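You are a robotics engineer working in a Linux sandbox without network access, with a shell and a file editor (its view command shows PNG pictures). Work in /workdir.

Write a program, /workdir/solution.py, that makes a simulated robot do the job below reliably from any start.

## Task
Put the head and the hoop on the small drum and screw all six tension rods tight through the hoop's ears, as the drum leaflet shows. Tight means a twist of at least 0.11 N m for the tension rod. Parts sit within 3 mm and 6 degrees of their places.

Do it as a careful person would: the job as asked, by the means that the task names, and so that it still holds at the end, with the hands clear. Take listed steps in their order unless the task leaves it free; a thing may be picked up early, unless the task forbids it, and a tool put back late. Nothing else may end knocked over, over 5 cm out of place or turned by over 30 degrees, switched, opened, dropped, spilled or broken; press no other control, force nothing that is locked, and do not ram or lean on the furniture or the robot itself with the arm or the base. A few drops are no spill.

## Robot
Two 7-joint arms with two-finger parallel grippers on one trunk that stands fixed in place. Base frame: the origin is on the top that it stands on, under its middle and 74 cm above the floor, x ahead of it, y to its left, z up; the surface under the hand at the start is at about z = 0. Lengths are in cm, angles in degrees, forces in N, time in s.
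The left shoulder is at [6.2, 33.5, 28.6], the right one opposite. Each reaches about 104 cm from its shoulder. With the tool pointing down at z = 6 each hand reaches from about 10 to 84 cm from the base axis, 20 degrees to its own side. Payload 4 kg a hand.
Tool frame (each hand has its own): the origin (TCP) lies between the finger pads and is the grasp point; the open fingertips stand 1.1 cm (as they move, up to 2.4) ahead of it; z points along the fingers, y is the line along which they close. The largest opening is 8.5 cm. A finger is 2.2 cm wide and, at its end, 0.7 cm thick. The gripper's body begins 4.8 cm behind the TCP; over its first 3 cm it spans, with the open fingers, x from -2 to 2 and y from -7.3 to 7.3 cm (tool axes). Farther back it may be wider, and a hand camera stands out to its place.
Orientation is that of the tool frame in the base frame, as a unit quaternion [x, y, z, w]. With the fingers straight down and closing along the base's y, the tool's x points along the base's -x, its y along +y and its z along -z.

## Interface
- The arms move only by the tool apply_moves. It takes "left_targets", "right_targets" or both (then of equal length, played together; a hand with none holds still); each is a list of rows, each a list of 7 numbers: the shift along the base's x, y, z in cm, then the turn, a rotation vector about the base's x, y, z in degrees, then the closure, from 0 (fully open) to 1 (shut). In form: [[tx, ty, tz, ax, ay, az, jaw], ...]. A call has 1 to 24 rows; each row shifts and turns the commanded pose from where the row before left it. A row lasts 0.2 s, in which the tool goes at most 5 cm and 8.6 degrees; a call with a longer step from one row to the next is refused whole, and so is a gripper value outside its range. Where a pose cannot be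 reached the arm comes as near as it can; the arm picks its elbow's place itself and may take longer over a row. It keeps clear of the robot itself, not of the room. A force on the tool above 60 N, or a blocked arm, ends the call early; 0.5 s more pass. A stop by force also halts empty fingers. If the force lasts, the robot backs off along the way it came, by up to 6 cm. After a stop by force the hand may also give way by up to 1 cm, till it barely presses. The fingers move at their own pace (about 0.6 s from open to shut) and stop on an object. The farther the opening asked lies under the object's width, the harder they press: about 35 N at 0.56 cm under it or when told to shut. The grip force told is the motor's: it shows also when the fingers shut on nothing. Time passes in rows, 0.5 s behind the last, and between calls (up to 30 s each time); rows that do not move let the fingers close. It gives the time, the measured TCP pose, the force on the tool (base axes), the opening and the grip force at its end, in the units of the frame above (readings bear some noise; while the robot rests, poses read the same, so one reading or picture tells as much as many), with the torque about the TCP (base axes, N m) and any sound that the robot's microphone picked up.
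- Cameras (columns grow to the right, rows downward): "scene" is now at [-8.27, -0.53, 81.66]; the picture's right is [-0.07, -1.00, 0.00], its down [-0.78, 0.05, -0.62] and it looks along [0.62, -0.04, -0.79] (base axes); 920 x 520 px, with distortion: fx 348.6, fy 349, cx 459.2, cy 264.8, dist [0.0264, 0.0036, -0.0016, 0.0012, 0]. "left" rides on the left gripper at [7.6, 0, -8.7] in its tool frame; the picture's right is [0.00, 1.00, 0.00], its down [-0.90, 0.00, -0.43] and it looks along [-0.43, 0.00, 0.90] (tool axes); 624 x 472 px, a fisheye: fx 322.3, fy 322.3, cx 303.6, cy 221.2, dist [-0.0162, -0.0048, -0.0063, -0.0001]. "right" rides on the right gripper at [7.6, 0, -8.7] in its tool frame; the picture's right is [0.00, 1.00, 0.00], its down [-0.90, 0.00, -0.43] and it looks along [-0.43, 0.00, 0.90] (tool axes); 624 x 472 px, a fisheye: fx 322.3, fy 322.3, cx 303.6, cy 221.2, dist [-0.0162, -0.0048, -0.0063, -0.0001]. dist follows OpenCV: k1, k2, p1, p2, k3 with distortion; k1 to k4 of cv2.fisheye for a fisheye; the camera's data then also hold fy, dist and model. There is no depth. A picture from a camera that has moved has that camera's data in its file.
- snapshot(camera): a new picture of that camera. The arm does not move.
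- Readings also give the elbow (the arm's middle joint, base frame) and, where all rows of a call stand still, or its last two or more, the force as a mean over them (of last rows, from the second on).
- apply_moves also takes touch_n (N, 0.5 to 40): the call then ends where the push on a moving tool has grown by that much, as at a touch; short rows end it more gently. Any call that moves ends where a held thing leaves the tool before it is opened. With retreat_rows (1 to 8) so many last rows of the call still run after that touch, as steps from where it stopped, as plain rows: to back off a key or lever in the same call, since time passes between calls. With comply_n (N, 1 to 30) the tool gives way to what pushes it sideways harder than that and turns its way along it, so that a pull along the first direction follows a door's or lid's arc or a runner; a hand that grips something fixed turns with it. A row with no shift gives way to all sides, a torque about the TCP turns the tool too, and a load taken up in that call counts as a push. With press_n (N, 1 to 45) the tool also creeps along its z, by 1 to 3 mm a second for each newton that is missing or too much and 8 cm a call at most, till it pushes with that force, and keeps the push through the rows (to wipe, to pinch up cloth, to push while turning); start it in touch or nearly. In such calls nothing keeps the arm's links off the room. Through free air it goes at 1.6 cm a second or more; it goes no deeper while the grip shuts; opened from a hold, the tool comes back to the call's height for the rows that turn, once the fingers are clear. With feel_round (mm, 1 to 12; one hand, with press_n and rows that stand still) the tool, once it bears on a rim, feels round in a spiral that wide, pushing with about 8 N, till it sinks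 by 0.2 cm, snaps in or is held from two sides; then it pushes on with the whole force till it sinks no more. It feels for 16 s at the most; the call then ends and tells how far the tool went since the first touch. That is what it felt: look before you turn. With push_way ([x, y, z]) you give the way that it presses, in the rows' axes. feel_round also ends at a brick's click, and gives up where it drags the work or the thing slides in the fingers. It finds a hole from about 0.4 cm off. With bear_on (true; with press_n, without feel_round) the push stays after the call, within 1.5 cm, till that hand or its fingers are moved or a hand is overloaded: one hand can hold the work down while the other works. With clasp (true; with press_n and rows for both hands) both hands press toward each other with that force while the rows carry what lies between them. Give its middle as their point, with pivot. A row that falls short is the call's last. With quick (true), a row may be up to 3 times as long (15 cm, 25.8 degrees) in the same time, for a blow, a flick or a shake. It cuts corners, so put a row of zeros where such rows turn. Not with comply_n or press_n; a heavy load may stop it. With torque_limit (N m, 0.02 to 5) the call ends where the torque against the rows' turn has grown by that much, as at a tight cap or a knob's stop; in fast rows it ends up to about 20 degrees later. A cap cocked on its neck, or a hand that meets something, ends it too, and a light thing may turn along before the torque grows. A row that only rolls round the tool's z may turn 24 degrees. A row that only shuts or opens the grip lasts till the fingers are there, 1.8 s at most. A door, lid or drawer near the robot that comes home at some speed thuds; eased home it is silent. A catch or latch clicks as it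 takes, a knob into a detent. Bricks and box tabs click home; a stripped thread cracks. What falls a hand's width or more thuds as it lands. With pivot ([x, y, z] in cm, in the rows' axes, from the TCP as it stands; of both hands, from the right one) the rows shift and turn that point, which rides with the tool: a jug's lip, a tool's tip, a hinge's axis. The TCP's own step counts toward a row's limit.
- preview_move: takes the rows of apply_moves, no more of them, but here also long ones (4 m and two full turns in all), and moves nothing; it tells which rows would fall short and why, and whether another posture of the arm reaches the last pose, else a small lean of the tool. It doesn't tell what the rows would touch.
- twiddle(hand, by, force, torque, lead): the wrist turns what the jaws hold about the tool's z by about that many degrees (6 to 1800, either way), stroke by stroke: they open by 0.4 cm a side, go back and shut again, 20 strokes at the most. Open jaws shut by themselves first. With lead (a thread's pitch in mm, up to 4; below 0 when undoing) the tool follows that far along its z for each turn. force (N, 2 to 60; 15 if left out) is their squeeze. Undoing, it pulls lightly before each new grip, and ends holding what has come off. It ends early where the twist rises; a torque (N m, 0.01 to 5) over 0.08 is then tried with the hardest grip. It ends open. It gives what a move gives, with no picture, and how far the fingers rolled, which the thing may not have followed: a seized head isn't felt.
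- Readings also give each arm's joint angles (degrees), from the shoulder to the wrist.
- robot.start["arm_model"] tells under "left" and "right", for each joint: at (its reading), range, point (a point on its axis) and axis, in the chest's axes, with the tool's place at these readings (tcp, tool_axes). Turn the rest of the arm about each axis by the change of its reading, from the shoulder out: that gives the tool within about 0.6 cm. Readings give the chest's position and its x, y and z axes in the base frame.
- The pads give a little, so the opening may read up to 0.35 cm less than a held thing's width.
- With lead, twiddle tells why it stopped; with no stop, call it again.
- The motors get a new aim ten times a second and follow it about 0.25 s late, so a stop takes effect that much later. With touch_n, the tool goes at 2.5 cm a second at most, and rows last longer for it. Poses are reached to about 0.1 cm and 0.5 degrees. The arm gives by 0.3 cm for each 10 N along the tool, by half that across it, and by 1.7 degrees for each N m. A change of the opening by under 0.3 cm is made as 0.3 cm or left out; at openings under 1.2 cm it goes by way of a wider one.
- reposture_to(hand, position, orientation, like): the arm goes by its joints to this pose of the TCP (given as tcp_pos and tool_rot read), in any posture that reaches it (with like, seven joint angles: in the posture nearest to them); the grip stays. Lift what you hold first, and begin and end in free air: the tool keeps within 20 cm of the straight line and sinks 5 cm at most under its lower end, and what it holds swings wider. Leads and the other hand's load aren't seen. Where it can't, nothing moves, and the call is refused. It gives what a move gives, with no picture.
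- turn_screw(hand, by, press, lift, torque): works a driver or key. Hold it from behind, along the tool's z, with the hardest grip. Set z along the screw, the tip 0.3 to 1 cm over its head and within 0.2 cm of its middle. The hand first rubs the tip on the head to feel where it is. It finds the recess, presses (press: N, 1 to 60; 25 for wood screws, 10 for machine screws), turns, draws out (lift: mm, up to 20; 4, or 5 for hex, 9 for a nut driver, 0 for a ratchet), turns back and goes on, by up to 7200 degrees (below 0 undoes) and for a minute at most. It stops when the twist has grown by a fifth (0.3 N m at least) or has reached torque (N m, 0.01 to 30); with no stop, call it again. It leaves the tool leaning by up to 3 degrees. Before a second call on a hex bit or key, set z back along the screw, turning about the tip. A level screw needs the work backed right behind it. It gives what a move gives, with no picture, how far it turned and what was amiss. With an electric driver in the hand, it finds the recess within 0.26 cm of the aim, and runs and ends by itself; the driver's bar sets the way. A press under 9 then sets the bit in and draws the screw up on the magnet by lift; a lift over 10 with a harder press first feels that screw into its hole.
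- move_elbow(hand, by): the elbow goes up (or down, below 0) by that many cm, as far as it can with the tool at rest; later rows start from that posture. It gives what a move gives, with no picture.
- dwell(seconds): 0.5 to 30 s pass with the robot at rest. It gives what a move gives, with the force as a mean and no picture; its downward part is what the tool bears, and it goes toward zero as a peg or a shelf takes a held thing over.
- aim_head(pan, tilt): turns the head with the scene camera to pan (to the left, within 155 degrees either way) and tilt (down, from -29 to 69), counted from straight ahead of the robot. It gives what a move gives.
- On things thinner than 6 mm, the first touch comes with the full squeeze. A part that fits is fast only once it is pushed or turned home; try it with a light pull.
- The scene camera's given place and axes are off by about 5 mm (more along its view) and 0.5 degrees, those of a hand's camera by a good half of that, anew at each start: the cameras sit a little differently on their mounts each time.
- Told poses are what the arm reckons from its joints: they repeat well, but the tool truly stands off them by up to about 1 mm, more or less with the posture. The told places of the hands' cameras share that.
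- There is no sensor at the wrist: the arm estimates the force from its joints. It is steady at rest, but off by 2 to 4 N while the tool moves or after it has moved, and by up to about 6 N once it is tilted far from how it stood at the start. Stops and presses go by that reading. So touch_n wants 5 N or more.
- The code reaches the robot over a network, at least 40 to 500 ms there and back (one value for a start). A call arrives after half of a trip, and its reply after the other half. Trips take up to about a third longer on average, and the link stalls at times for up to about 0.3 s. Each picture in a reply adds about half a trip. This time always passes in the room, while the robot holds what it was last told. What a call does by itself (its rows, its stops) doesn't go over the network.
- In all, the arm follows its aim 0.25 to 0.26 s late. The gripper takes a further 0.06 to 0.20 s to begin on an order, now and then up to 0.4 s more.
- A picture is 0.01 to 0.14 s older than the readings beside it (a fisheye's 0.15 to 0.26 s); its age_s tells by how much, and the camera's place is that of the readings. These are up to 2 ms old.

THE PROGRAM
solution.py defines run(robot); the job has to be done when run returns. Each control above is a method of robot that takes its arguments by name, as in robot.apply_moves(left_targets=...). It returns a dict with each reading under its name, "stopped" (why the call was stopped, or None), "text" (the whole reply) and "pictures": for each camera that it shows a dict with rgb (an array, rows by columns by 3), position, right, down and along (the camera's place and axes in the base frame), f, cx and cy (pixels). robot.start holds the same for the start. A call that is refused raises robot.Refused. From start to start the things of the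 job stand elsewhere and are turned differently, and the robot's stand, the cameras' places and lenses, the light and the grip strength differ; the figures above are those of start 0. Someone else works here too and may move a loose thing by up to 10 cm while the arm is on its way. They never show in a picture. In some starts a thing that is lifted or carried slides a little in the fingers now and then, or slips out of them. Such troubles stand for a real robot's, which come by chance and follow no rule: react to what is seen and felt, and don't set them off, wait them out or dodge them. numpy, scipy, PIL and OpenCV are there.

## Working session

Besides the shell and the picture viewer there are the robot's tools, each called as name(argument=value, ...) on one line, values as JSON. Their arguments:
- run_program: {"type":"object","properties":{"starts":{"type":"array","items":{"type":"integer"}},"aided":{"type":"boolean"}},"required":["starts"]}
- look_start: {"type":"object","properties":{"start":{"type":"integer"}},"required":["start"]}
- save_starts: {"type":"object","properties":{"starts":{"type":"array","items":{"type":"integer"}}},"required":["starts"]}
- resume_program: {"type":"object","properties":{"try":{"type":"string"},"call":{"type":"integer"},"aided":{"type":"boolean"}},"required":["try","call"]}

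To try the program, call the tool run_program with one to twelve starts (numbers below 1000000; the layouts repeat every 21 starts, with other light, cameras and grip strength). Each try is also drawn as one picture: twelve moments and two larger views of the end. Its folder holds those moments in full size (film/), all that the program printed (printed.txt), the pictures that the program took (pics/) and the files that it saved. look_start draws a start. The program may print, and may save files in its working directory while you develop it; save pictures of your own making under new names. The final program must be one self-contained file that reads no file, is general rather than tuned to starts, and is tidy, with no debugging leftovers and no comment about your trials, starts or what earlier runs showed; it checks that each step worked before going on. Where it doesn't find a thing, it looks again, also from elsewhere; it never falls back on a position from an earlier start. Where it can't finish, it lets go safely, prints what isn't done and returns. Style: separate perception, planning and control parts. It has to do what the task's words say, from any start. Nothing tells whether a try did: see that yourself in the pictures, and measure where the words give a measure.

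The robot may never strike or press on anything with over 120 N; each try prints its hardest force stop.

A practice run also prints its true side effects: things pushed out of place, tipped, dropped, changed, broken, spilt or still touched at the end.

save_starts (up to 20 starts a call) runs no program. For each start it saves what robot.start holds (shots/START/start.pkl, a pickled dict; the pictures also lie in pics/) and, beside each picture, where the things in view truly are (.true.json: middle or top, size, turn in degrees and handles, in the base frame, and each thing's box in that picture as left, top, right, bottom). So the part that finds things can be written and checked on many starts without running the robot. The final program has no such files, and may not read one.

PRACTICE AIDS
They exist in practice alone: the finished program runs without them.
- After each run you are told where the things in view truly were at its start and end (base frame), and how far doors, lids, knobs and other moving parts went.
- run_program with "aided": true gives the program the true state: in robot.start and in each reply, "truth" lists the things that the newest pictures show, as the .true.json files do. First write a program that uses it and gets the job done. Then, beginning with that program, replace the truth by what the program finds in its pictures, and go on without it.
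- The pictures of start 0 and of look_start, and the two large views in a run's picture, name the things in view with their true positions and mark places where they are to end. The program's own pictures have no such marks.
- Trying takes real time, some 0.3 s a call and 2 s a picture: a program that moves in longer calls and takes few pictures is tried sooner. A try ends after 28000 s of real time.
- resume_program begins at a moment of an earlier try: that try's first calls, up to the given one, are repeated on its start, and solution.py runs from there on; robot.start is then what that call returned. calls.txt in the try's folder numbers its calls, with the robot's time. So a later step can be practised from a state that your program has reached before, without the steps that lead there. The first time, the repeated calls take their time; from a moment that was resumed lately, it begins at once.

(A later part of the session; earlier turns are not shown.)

View /workdir/dev/v.png

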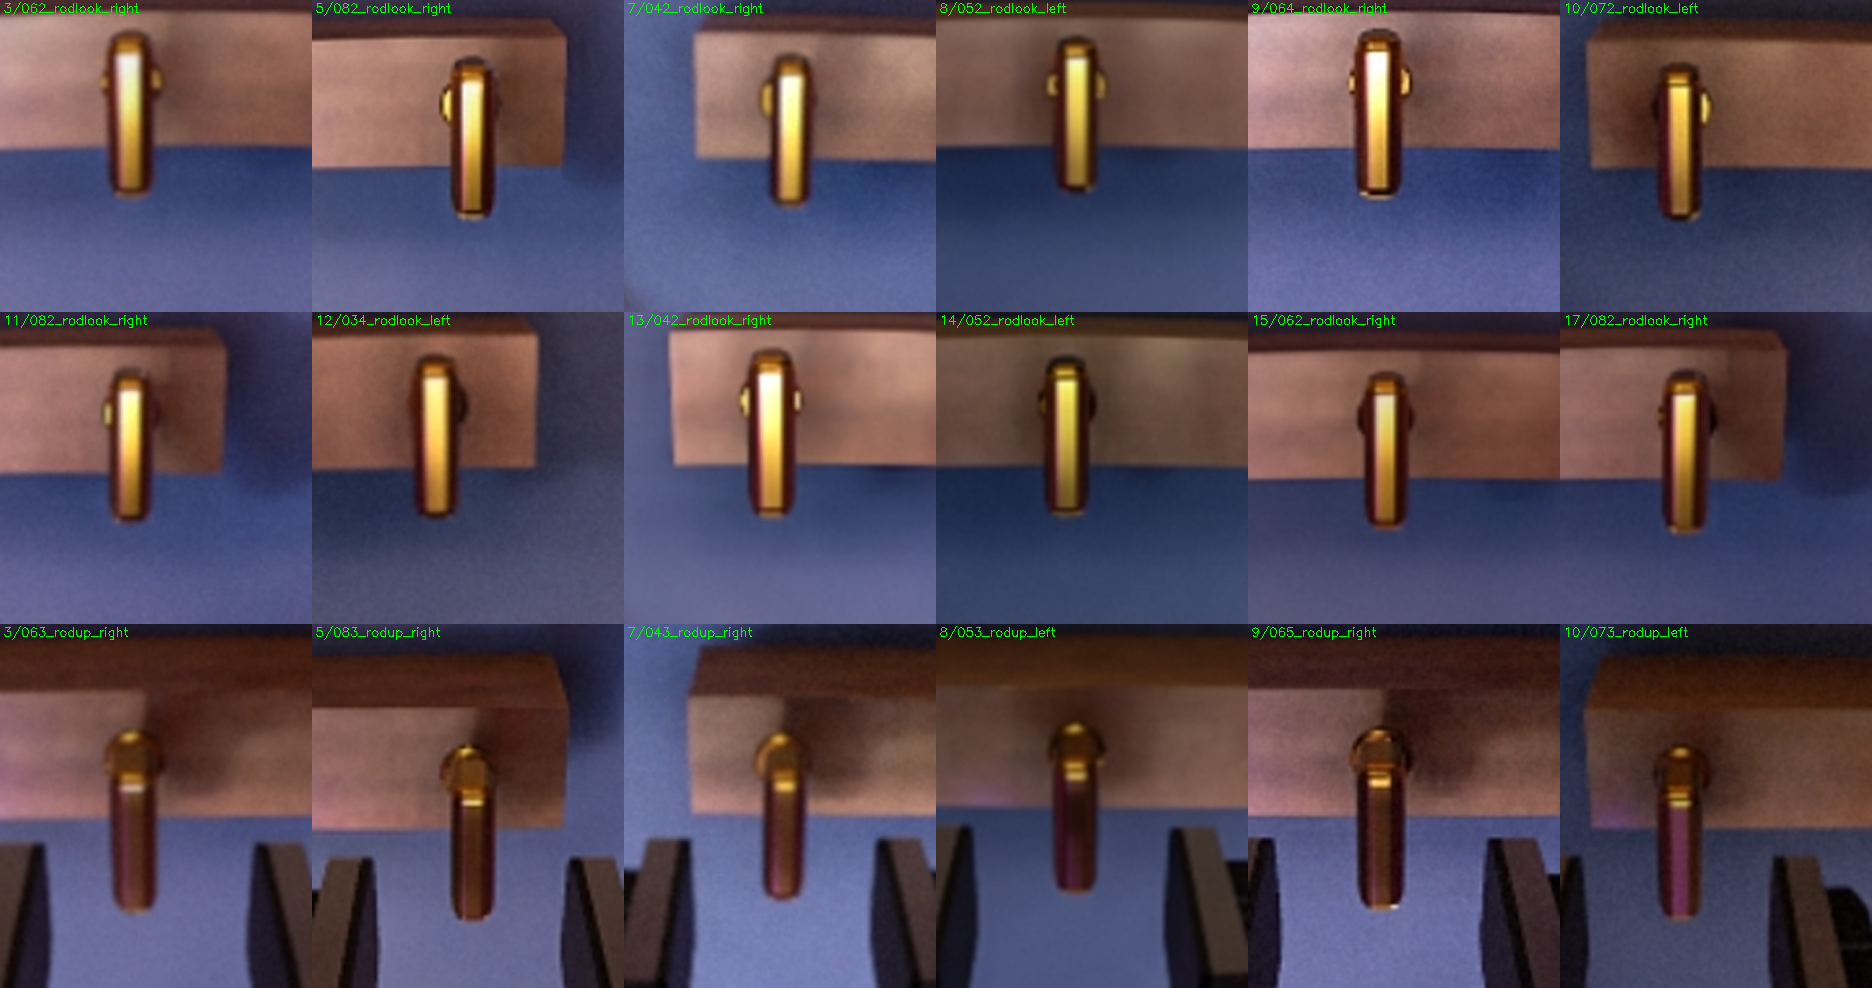

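```bash
cd /workdir; ls; ls src dev; cat src/p0_head.py; cat src/p1_see.py
```

```text
dev
pics
runs
shots
solution.py
src
start0
dev:
aided1.py
base.py
cam.py
crop.py
ctl.py
dims.py
lab.py
leaf.png
mont.py
sc0.png
sc1.png
sc2.png
sc3.png
t1.py
v.png
v1.png
v2.png

src:
p0_head.py
p1_see.py
"""Assembles a small drum: head, hoop and six tension rods screwed tight.

Lengths are in cm and angles in degrees, in the robot's base frame. The file has
three parts: perception (edge models of the parts fitted to the hand cameras'
pictures), planning (where the hands go) and control (the moves and the job).
"""
import cv2
import numpy as np
from scipy.spatial.transform import Rotation

SIDES = ("left", "right")
SIGN = {"left": 1.0, "right": -1.0}
UP = np.array([0.0, 0.0, 1.0])

# Sizes of the parts and the heights at which they rest.
FELT_Z = 1.0
RIM_Z = 9.5                 # top of the shell
LUG_RADIUS = 9.3            # circle of the lugs and of the hoop's ears
LUG_TOP_Z = 7.2
LUG_MOUTH_Z = 6.9           # where a rod's tip meets the thread
HEAD_RADIUS = 8.25
HEAD_HEIGHT = 1.4
HEAD_STAND_Z = 5.2          # top of the head on its stand
HEAD_SEATED_Z = 9.7
HOOP_WALL_RADIUS = 8.0
HOOP_HEIGHT = 2.1
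HOOP_SEATED_Z = 11.1
EAR_DEPTH = 1.6             # from the hoop's top down to the top of an ear
ROD_LENGTH = 6.5
ROD_RACK_Z = 1.4            # tip of a rod that stands in its rack
THREAD_TURN = 6 * 360.0     # from the lug's mouth to the seat


def unit(angle):
    """The level unit vector at this angle from the x axis."""
    return np.array([np.cos(np.radians(angle)), np.sin(np.radians(angle)), 0.0])


def bearing(vector):
    return float(np.degrees(np.arctan2(vector[1], vector[0])))


def wrap(angle, period=360.0):
    return (angle + period / 2) % period - period / 2


def level(vector):
    return np.array([vector[0], vector[1], 0.0])


def gap(a, b):
    """The level distance between two points."""
    return float(np.hypot(a[0] - b[0], a[1] - b[1]))


# ---------------------------------------------------------------- perception

class View:
    """A picture of a hand's fisheye camera, with the pose of that hand."""

    def __init__(self, picture, reading, side, mount):
        self.side = side
        self.mount = mount      # the camera's mounting error; calibration refines it in place
        self.rgb = cv2.GaussianBlur(np.asarray(picture["rgb"], np.float32), (0, 0), 0.6)
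        self.told_place = np.array(picture["position"], float)
        self.told_axes = np.array([picture["right"], picture["down"], picture["along"]], float)
        self.focal = np.array([picture["f"], picture.get("fy", picture["f"])], float)
        self.middle = np.array([picture["cx"], picture["cy"]], float)
        self.dist = np.array(picture["dist"], float)
        self.tcp = np.array(reading[side + "_tcp_pos"], float)
        self.tool = Rotation.from_quat(reading[side + "_tool_rot"])
        self.clear = self._clear_pixels(reading[side + "_gripper_width"])
        self.grain = self._grain()

    @property
    def place(self):
        return self.told_place + self.mount[:3] @ self.told_axes

    def _axes(self, mount):
        return Rotation.from_rotvec(mount[3:], degrees=True).as_matrix() @ self.told_axes

    def project(self, points, mount=None):
        mount = self.mount if mount is None else mount
        local = (points - self.told_place - mount[:3] @ self.told_axes) @ self._axes(mount).T
        radius = np.hypot(local[..., 0], local[..., 1]) + 1e-9
        theta = np.minimum(np.arctan2(radius, local[..., 2]), 1.4)
        bent = theta * np.polyval([*self.dist[3::-1], 1.0], theta * theta)
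        return self.middle + self.focal * local[..., :2] * (bent / radius)[..., None]

    def on_level(self, pixels, z):
        """Where the rays through these pixels meet the level z."""
        flat = (np.asarray(pixels, float) - self.middle) / self.focal
        bent = np.linalg.norm(flat, axis=-1, keepdims=True) + 1e-9
        theta = bent
        for _ in range(6):
            theta = bent / np.polyval([*self.dist[3::-1], 1.0], np.minimum(theta, 1.4) ** 2)
        rays = np.concatenate([np.sin(theta) * flat / bent, np.cos(theta)], -1) @ self._axes(self.mount)
        return self.place + rays * (z - self.place[2]) / np.minimum(rays[..., 2:], -0.05)

    @staticmethod
    def sample(image, pixels):
        grid = np.asarray(pixels, np.float32).reshape(-1, pixels.shape[-2], 2)
        values = cv2.remap(image, grid, None, cv2.INTER_LINEAR)
        return values.reshape(pixels.shape[:-1] + image.shape[2:])

    def sees(self, pixels):
        return self.sample(self.clear, pixels) > 0.99

    def _clear_pixels(self, opening):
        """1 where neither the gripper nor the edge of the lens is in the way."""
        rows, columns = self.rgb.shape[:2]
        clear = np.zeros((rows, columns), np.float32)
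        cv2.circle(clear, tuple(int(c) for c in self.middle), int(self.focal[0]), 1.0, -1)
        clear[:3] = clear[-3:] = clear[:, :3] = clear[:, -3:] = 0
        half = opening / 2
        tip = 2.6 - 0.018 * opening ** 2
        finger = np.array([[1.25, half - 0.15, tip], [1.25, half + 1.2, tip], [1.3, half + 2.2, tip - 2.4],
                           [1.6, half + 2.4, tip - 4.2], [2.1, 7.6, -4.0], [2.1, 7.6, -8.0], [2.1, 0, -8.0],
                           [2.1, 0, -4.0], [-1.2, half - 0.4, tip - 3.0], [-1.2, half - 0.15, tip]])
        for mirror in (1, -1):
            outline = self.project(self.tcp + self.tool.apply(finger * [1, mirror, 1]))
            cv2.fillPoly(clear, [np.round(outline).astype(np.int32)], 0.0)
        return clear

    def _grain(self):
        """Edge direction at each pixel as a doubled-angle vector, of length near 1 at clear edges."""
        tone = np.sqrt(self.rgb + 12.0)
        gx = cv2.Sobel(tone, cv2.CV_32F, 1, 0, scale=0.125)
        gy = cv2.Sobel(tone, cv2.CV_32F, 0, 1, scale=0.125)
        xx, yy, xy = (gx * gx).sum(-1), (gy * gy).sum(-1), (gx * gy).sum(-1)
        scale = (xx + yy + 0.35 ** 2) ** -0.85 * self.clear
        return np.dstack([(xx - yy) * scale, 2 * xy * scale])

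    def edge_offsets(self, pixels, normals, reach):
        """Distance along each normal to the likeliest edge in the picture, and that edge's contrast."""
        steps = np.arange(-reach * 2.5 - 1, reach * 2.5 + 1.01, 0.5)
        line = pixels[:, None] + steps[None, :, None] * normals[:, None]
        along = normals[:, None, ::-1] * [1, -1]
        profile = sum(self.sample(self.rgb, line + k * along) for k in (-0.8, 0, 0.8)) / 3
        slope = np.linalg.norm(profile[:, 2:] - profile[:, :-2], axis=-1)
        before, here, after = slope[:, :-2], slope[:, 1:-1], slope[:, 2:]
        places = steps[2:-2]
        merit = np.sqrt(here) * np.exp(-0.5 * (places / reach) ** 2) * (here >= before) * (here >= after)
        best = (np.arange(len(pixels)), merit.argmax(1))
        bend = np.minimum(before[best] + after[best] - 2 * here[best], -1e-6)
        offsets = places[best[1]] + 0.25 * np.clip((before[best] - after[best]) / bend, -1, 1)
        return offsets, here[best] * (merit[best] > 0)


class Shape:
    """A part's edges in its own frame, and the upright tubes with which it hides other edges."""

    def __init__(self):
        self.points, self.tangents, self.tags = np.zeros((0, 3)), np.zeros((0, 3)), np.zeros(0, object)
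        self.tubes, self.lumps = [], []

    def circle(self, tag, radius, z, centre=(0, 0, 0)):
        count = int(max(18, radius * 16))
        spokes = np.array([unit(a) for a in np.arange(count) * 360 / count])
        self.points = np.vstack([self.points, centre + radius * spokes + z * UP])
        self.tangents = np.vstack([self.tangents, np.cross(UP, spokes)])
        self.tags = np.append(self.tags, [tag] * count)

    def tube(self, inner, outer, bottom, top, centre=(0, 0, 0)):
        self.tubes.append((centre[0], centre[1], inner, outer, bottom, top))

    def lump(self, tag, corners):
        """A convex piece whose outline is an edge; it hides the lumps that are added after it."""
        self.lumps.append((tag, np.array(corners, float)))

    def hides(self, points, eye):
        hidden = np.zeros(len(points), bool)
        ray = eye - points
        rise = np.where(np.abs(ray[:, 2]) < 1e-6, 1e-6, ray[:, 2])
        for x, y, inner, outer, bottom, top in self.tubes:
            ends = np.clip((np.array([[bottom + 0.02], [top - 0.02]]) - points[:, 2]) / rise, 0, 1)
            a, b = points[:, :2] - (x, y) + ends[..., None] * ray[:, :2]
            span = b - a
            share = np.clip(-(a * span).sum(1) / ((span * span).sum(1) + 1e-9), 0, 1)
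            nearest = np.linalg.norm(a + share[:, None] * span, axis=1)
            farthest = np.maximum(np.linalg.norm(a, axis=1), np.linalg.norm(b, axis=1))
            hidden |= (ends[0] != ends[1]) & (nearest < outer - 0.005) & (farthest > inner + 0.005)
        return hidden


def cylinder(radius, bottom, top, centre=(0, 0, 0)):
    return [centre + radius * unit(a) + z * UP for a in range(0, 360, 15) for z in (bottom, top)]


def shell_shape():
    """Origin at the middle of the rim; lugs at 0, 60, ... degrees."""
    shape, foot, lug_top = Shape(), FELT_Z - RIM_Z, LUG_TOP_Z - RIM_Z
    shape.circle("rim", D['s_ro'], D['s_zo'])
    shape.circle("rim_in", D['s_ri'], D['s_zi'])
    shape.circle("floor", D['s_rf'], D['s_zf'])
    shape.circle("foot", D['s_rb'], D['s_zb'])
    shape.tube(D['s_ri'], D['s_ro'], foot, 0)
    for angle in range(0, 360, 60):
        centre = D['l_R'] * unit(angle)
        shape.circle("lug", D['l_ro'], D['l_z'], centre)
        shape.circle("bore", D['l_ri'], D['l_zi'], centre)
        shape.lump("tube", cylinder(D['l_rt'], D['l_zb'], D['l_z'], centre))
        shape.tube(0, D['l_ro'], D['l_zb'], min(D['l_z'], D['l_zi']), centre)
    return shape


def head_shape():
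    """Origin at the middle of the spot."""
    shape = Shape()
    shape.circle("spot", D['h_rs'], 0)
    shape.circle("ring", D['h_rr'], D['h_zr'])
    shape.tube(0, 7.7, -0.7, 0)
    shape.tube(0, D['h_rr'], -HEAD_HEIGHT, D['h_zr'])
    return shape


def hoop_shape():
    """Origin at the middle of the top; ears at 0, 60, ... degrees."""
    shape = Shape()
    shape.circle("top", D['o_ro'], D['o_zo'])
    shape.circle("top_in", D['o_ri'], D['o_zi'])
    shape.circle("flange", D['o_rf'], D['o_zf'])
    shape.circle("low_in", D['o_rl'], D['o_zl'])
    shape.tube(D['o_ri'], D['o_ro'], -0.25, min(D['o_zo'], D['o_zi']))
    shape.tube(D['o_rl'], 8.1, D['o_zl'], -0.25)
    shape.tube(8.1, D['o_rf'], -HOOP_HEIGHT, D['o_zf'])
    for angle in range(0, 360, 60):
        centre = D['e_R'] * unit(angle)
        shape.circle("ear", D['e_ro'], D['e_z'], centre)
        shape.circle("eye", D['e_ri'], D['e_zi'], centre)
        shape.tube(D['e_ri'], D['e_ro'], D['e_z'] - 0.3, min(D['e_z'], D['e_zi']), centre)
    keep = (shape.tags != "ear") | (np.linalg.norm(shape.points[:, :2], axis=1) > 9.0)
    shape.points, shape.tangents, shape.tags = shape.points[keep], shape.tangents[keep], shape.tags[keep]
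    return shape


def rod_shape():
    """Origin at the tip; the wing lies along x."""
    shape, rounding = Shape(), D['r_rd']
    ball = [rounding * (np.cos(np.radians(b)) * unit(a) + np.sin(np.radians(b)) * UP)
            for a in range(0, 360, 45) for b in (-90, -45, 0, 45, 90)]
    box = [(x * (D['r_wx'] - rounding), y * (D['r_wy'] - rounding), z)
           for x in (-1, 1) for y in (-1, 1) for z in (D['r_w0'] + rounding, D['r_w1'] - rounding)]
    shape.lump("wing", [np.add(corner, spoke) for corner in box for spoke in ball])
    shape.lump("neck", cylinder(0.35, 3.2, 5.1))
    shape.lump("collar", cylinder(D['r_rc'], D['r_c0'], D['r_c1']))
    shape.lump("shank", cylinder(D['r_rs'], D['r_s0'], 3.0))
    shape.tube(0, 0.7, 3.0, ROD_LENGTH - 1.5)
    return shape


class Part:
    """A shape at a pose: x, y, z, then a turn about z and leans about x and y, after its rest attitude."""

    def __init__(self, shape, place, yaw=0.0, rest=None):
        self.shape = shape
        self.pose = np.array([*place, yaw, 0.0, 0.0], float)
        self.rest = np.eye(3) if rest is None else rest
        self.match = {}         # tag: (edge points expected, edge points found) in the last fit

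    @property
    def place(self):
        return self.pose[:3].copy()

    @property
    def yaw(self):
        return float(self.pose[3])

    @property
    def lean(self):
        return float(np.hypot(*self.pose[4:]))

    def copy(self):
        twin = Part(self.shape, self.place, rest=self.rest)
        twin.pose, twin.match = self.pose.copy(), dict(self.match)
        return twin

    def axes(self, pose=None):
        pose = self.pose if pose is None else pose
        return Rotation.from_euler("zxy", pose[3:], degrees=True).as_matrix() @ self.rest

    def to_base(self, points, pose=None):
        pose = self.pose if pose is None else pose
        return points @ self.axes(pose).T + pose[:3]

    def to_own(self, points):
        return (points - self.pose[:3]) @ self.axes()

    def found(self, *tags):
        """The share of the expected edge points, of these tags or of all, that the last fit found."""
        counts = [self.match.get(tag, (0, 0)) for tag in tags or self.match]
        return sum(c[1] for c in counts) / max(sum(c[0] for c in counts), 8)

    def outlines(self, view):
        """Each lump's outline as a ring of its corners, in the part's frame and in the picture."""
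        for tag, corners in self.shape.lumps:
            pixels = view.project(self.to_base(corners)).astype(np.float32)
            ring = cv2.convexHull(pixels, returnPoints=False)[:, 0]
            yield tag, corners[ring], pixels[ring]

    def edges(self, view, scene=()):
        """The edge points that this view shows, in the part's frame, with their tangents and tags."""
        shape = self.shape
        points, tangents, tags = [shape.points], [shape.tangents], [shape.tags]
        cover = np.zeros(view.clear.shape, np.float32)
        for other in scene:
            if other is not self and other.shape is ROD:
                for _, _, pixels in other.outlines(view):
                    cv2.fillConvexPoly(cover, np.round(pixels).astype(np.int32), 1.0)
                cover = cv2.dilate(cover, np.ones((3, 3)))
        others = cover.copy()
        for tag, corners, pixels in self.outlines(view):
            closed = np.vstack([corners, corners[:1]])
            walk = np.append(0, np.cumsum(np.linalg.norm(np.roll(pixels, -1, 0) - pixels, axis=1)))
            marks = np.arange(0, walk[-1], 2.0 if shape is ROD else 3.0)
            here, there = (np.stack([np.interp(marks + d, walk, c, period=walk[-1]) for c in closed.T], 1)
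                           for d in (0, 0.7))
            free = view.sample(cover, view.project(self.to_base(here))) < 0.01
            points.append(here[free])
            tangents.append((there - here)[free])
            tags.append(np.full(free.sum(), tag, object))
            cv2.fillConvexPoly(cover, np.round(pixels).astype(np.int32), 1.0)
        points, tangents, tags = np.vstack(points), np.vstack(tangents), np.concatenate(tags)
        in_base = self.to_base(points)
        pixels = view.project(in_base)
        shown = view.sees(pixels) & (view.sample(others, pixels) < 0.01) & (in_base[:, 2] > FELT_Z - 0.3)
        for other in {self, *scene}:
            if other.shape is not ROD:
                shown &= ~other.shape.hides(other.to_own(in_base), other.to_own(view.place))
        tangents = tangents / (np.linalg.norm(tangents, axis=1, keepdims=True) + 1e-9)
        return points[shown], tangents[shown], tags[shown]


def trace(view, points, tangents):
    """Pixels of edge points given in the base frame, and the edges' normals in the picture."""
    pixels = view.project(points)
    along = view.project(points + 0.02 * tangents) - pixels
    along /= np.linalg.norm(along, axis=-1, keepdims=True) + 1e-12
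    return pixels, along[..., ::-1] * [1, -1]


def agreement(view, points, tangents):
    """For each edge point, how well the picture shows an edge of the right direction there."""
    pixels, normals = trace(view, points, tangents)
    grain = view.sample(view.grain, pixels)
    nx, ny = normals[..., 0], normals[..., 1]
    return grain[..., 0] * (nx * nx - ny * ny) + grain[..., 1] * 2 * nx * ny


def search(views, part, changes, scene=(), tags=None):
    """Moves the part by the one of these pose changes that suits the pictures best; gives its score."""
    changes = np.array(changes, float)
    poses = part.pose + changes
    axes = Rotation.from_euler("zxy", poses[:, 3:], degrees=True).as_matrix() @ part.rest
    total, count = np.zeros(len(poses)), 0
    for view in views:
        points, tangents, names = part.edges(view, scene)
        chosen = np.flatnonzero(np.isin(names, tags or names))
        chosen = chosen[::1 + len(chosen) // 200]
        if len(chosen):
            turned = axes.transpose(0, 2, 1)
            total += agreement(view, points[chosen] @ turned + poses[:, None, :3], tangents[chosen] @ turned).sum(1)
            count += len(chosen)
    part.pose = poses[total.argmax()] if count else part.pose
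    return total.max() / max(count, 20)


def grid(x=0.0, y=0.0, z=0.0, yaw=0.0, step=0.1, turn=1.0):
    """Pose changes on a grid with these half widths."""
    def line(half, pitch):
        return np.arange(-round(half / pitch), round(half / pitch) + 1) * pitch
    mesh = np.meshgrid(line(x, step), line(y, step), line(z, step), line(yaw, turn), 0.0, 0.0)
    return np.stack([m.ravel() for m in mesh], 1)


def refine(views, freedom, scene=(), mount_freedom=None):
    """Fits the parts' edges to those in the pictures.

    freedom gives for each part how far each number of its pose may be off (0 holds it);
    with mount_freedom the cameras' mounting errors are fitted as well.
    """
    scene = [*freedom, *(part for part in scene if part not in freedom)]
    blocks = [(part.pose, np.array(spread, float), part.pose.copy()) for part, spread in freedom.items()]
    mounts = {view.side: view.mount for view in views} if mount_freedom is not None else {}
    blocks += [(mount, np.array(mount_freedom, float), np.zeros(6)) for mount in mounts.values()]
    spread = np.concatenate([block[1] for block in blocks])
    nudges = np.diag([0.01, 0.01, 0.01, 0.05, 0.05, 0.05])
    for stage, reach in enumerate((2.5, 2.0, 1.5, 1.2, 1.0, 1.0, 1.0)):
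        if stage in (0, 3):
            seen = [(view, index, part, *part.edges(view, scene))
                    for view in views for index, part in enumerate(freedom)]
        drift = np.concatenate([now - first for now, _, first in blocks]) / np.maximum(spread, 1e-9)
        normal, pull = np.eye(len(spread)), -drift * (spread > 0)
        for part in freedom:
            part.match = {}
        for view, index, part, points, tangents, tags in seen:
            if not len(points):
                continue
            in_base = part.to_base(points)
            pixels, normals = trace(view, in_base, tangents @ part.axes().T)
            offsets, contrast = view.edge_offsets(pixels, normals, reach)
            slopes = np.zeros((len(points), len(spread)))
            for k in np.flatnonzero(blocks[index][1]):
                moved = view.project(part.to_base(points, part.pose + nudges[k]))
                slopes[:, 6 * index + k] = ((moved - pixels) * normals).sum(1) / nudges[k, k]
            if mounts:
                first = 6 * (len(freedom) + list(mounts).index(view.side))
                for k in range(6):
                    moved = view.project(in_base, view.mount + nudges[k])
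                    slopes[:, first + k] = ((moved - pixels) * normals).sum(1) / nudges[k, k]
            slopes *= spread
            weights = np.clip(contrast / 25, 0, 1) / (1 + (offsets / (0.6 * reach)) ** 2) ** 2
            normal += slopes.T @ (slopes * weights[:, None])
            pull += slopes.T @ (offsets * weights)
            hit = (np.abs(offsets) < 0.9) & (contrast > 8)
            for tag in set(tags):
                expected, found = part.match.get(tag, (0, 0))
                part.match[tag] = (expected + int((tags == tag).sum()), found + int(hit[tags == tag].sum()))
        change = (np.linalg.solve(normal, pull) * spread).reshape(-1, 6)
        for (now, _, _), step in zip(blocks, change):
            now += step
```

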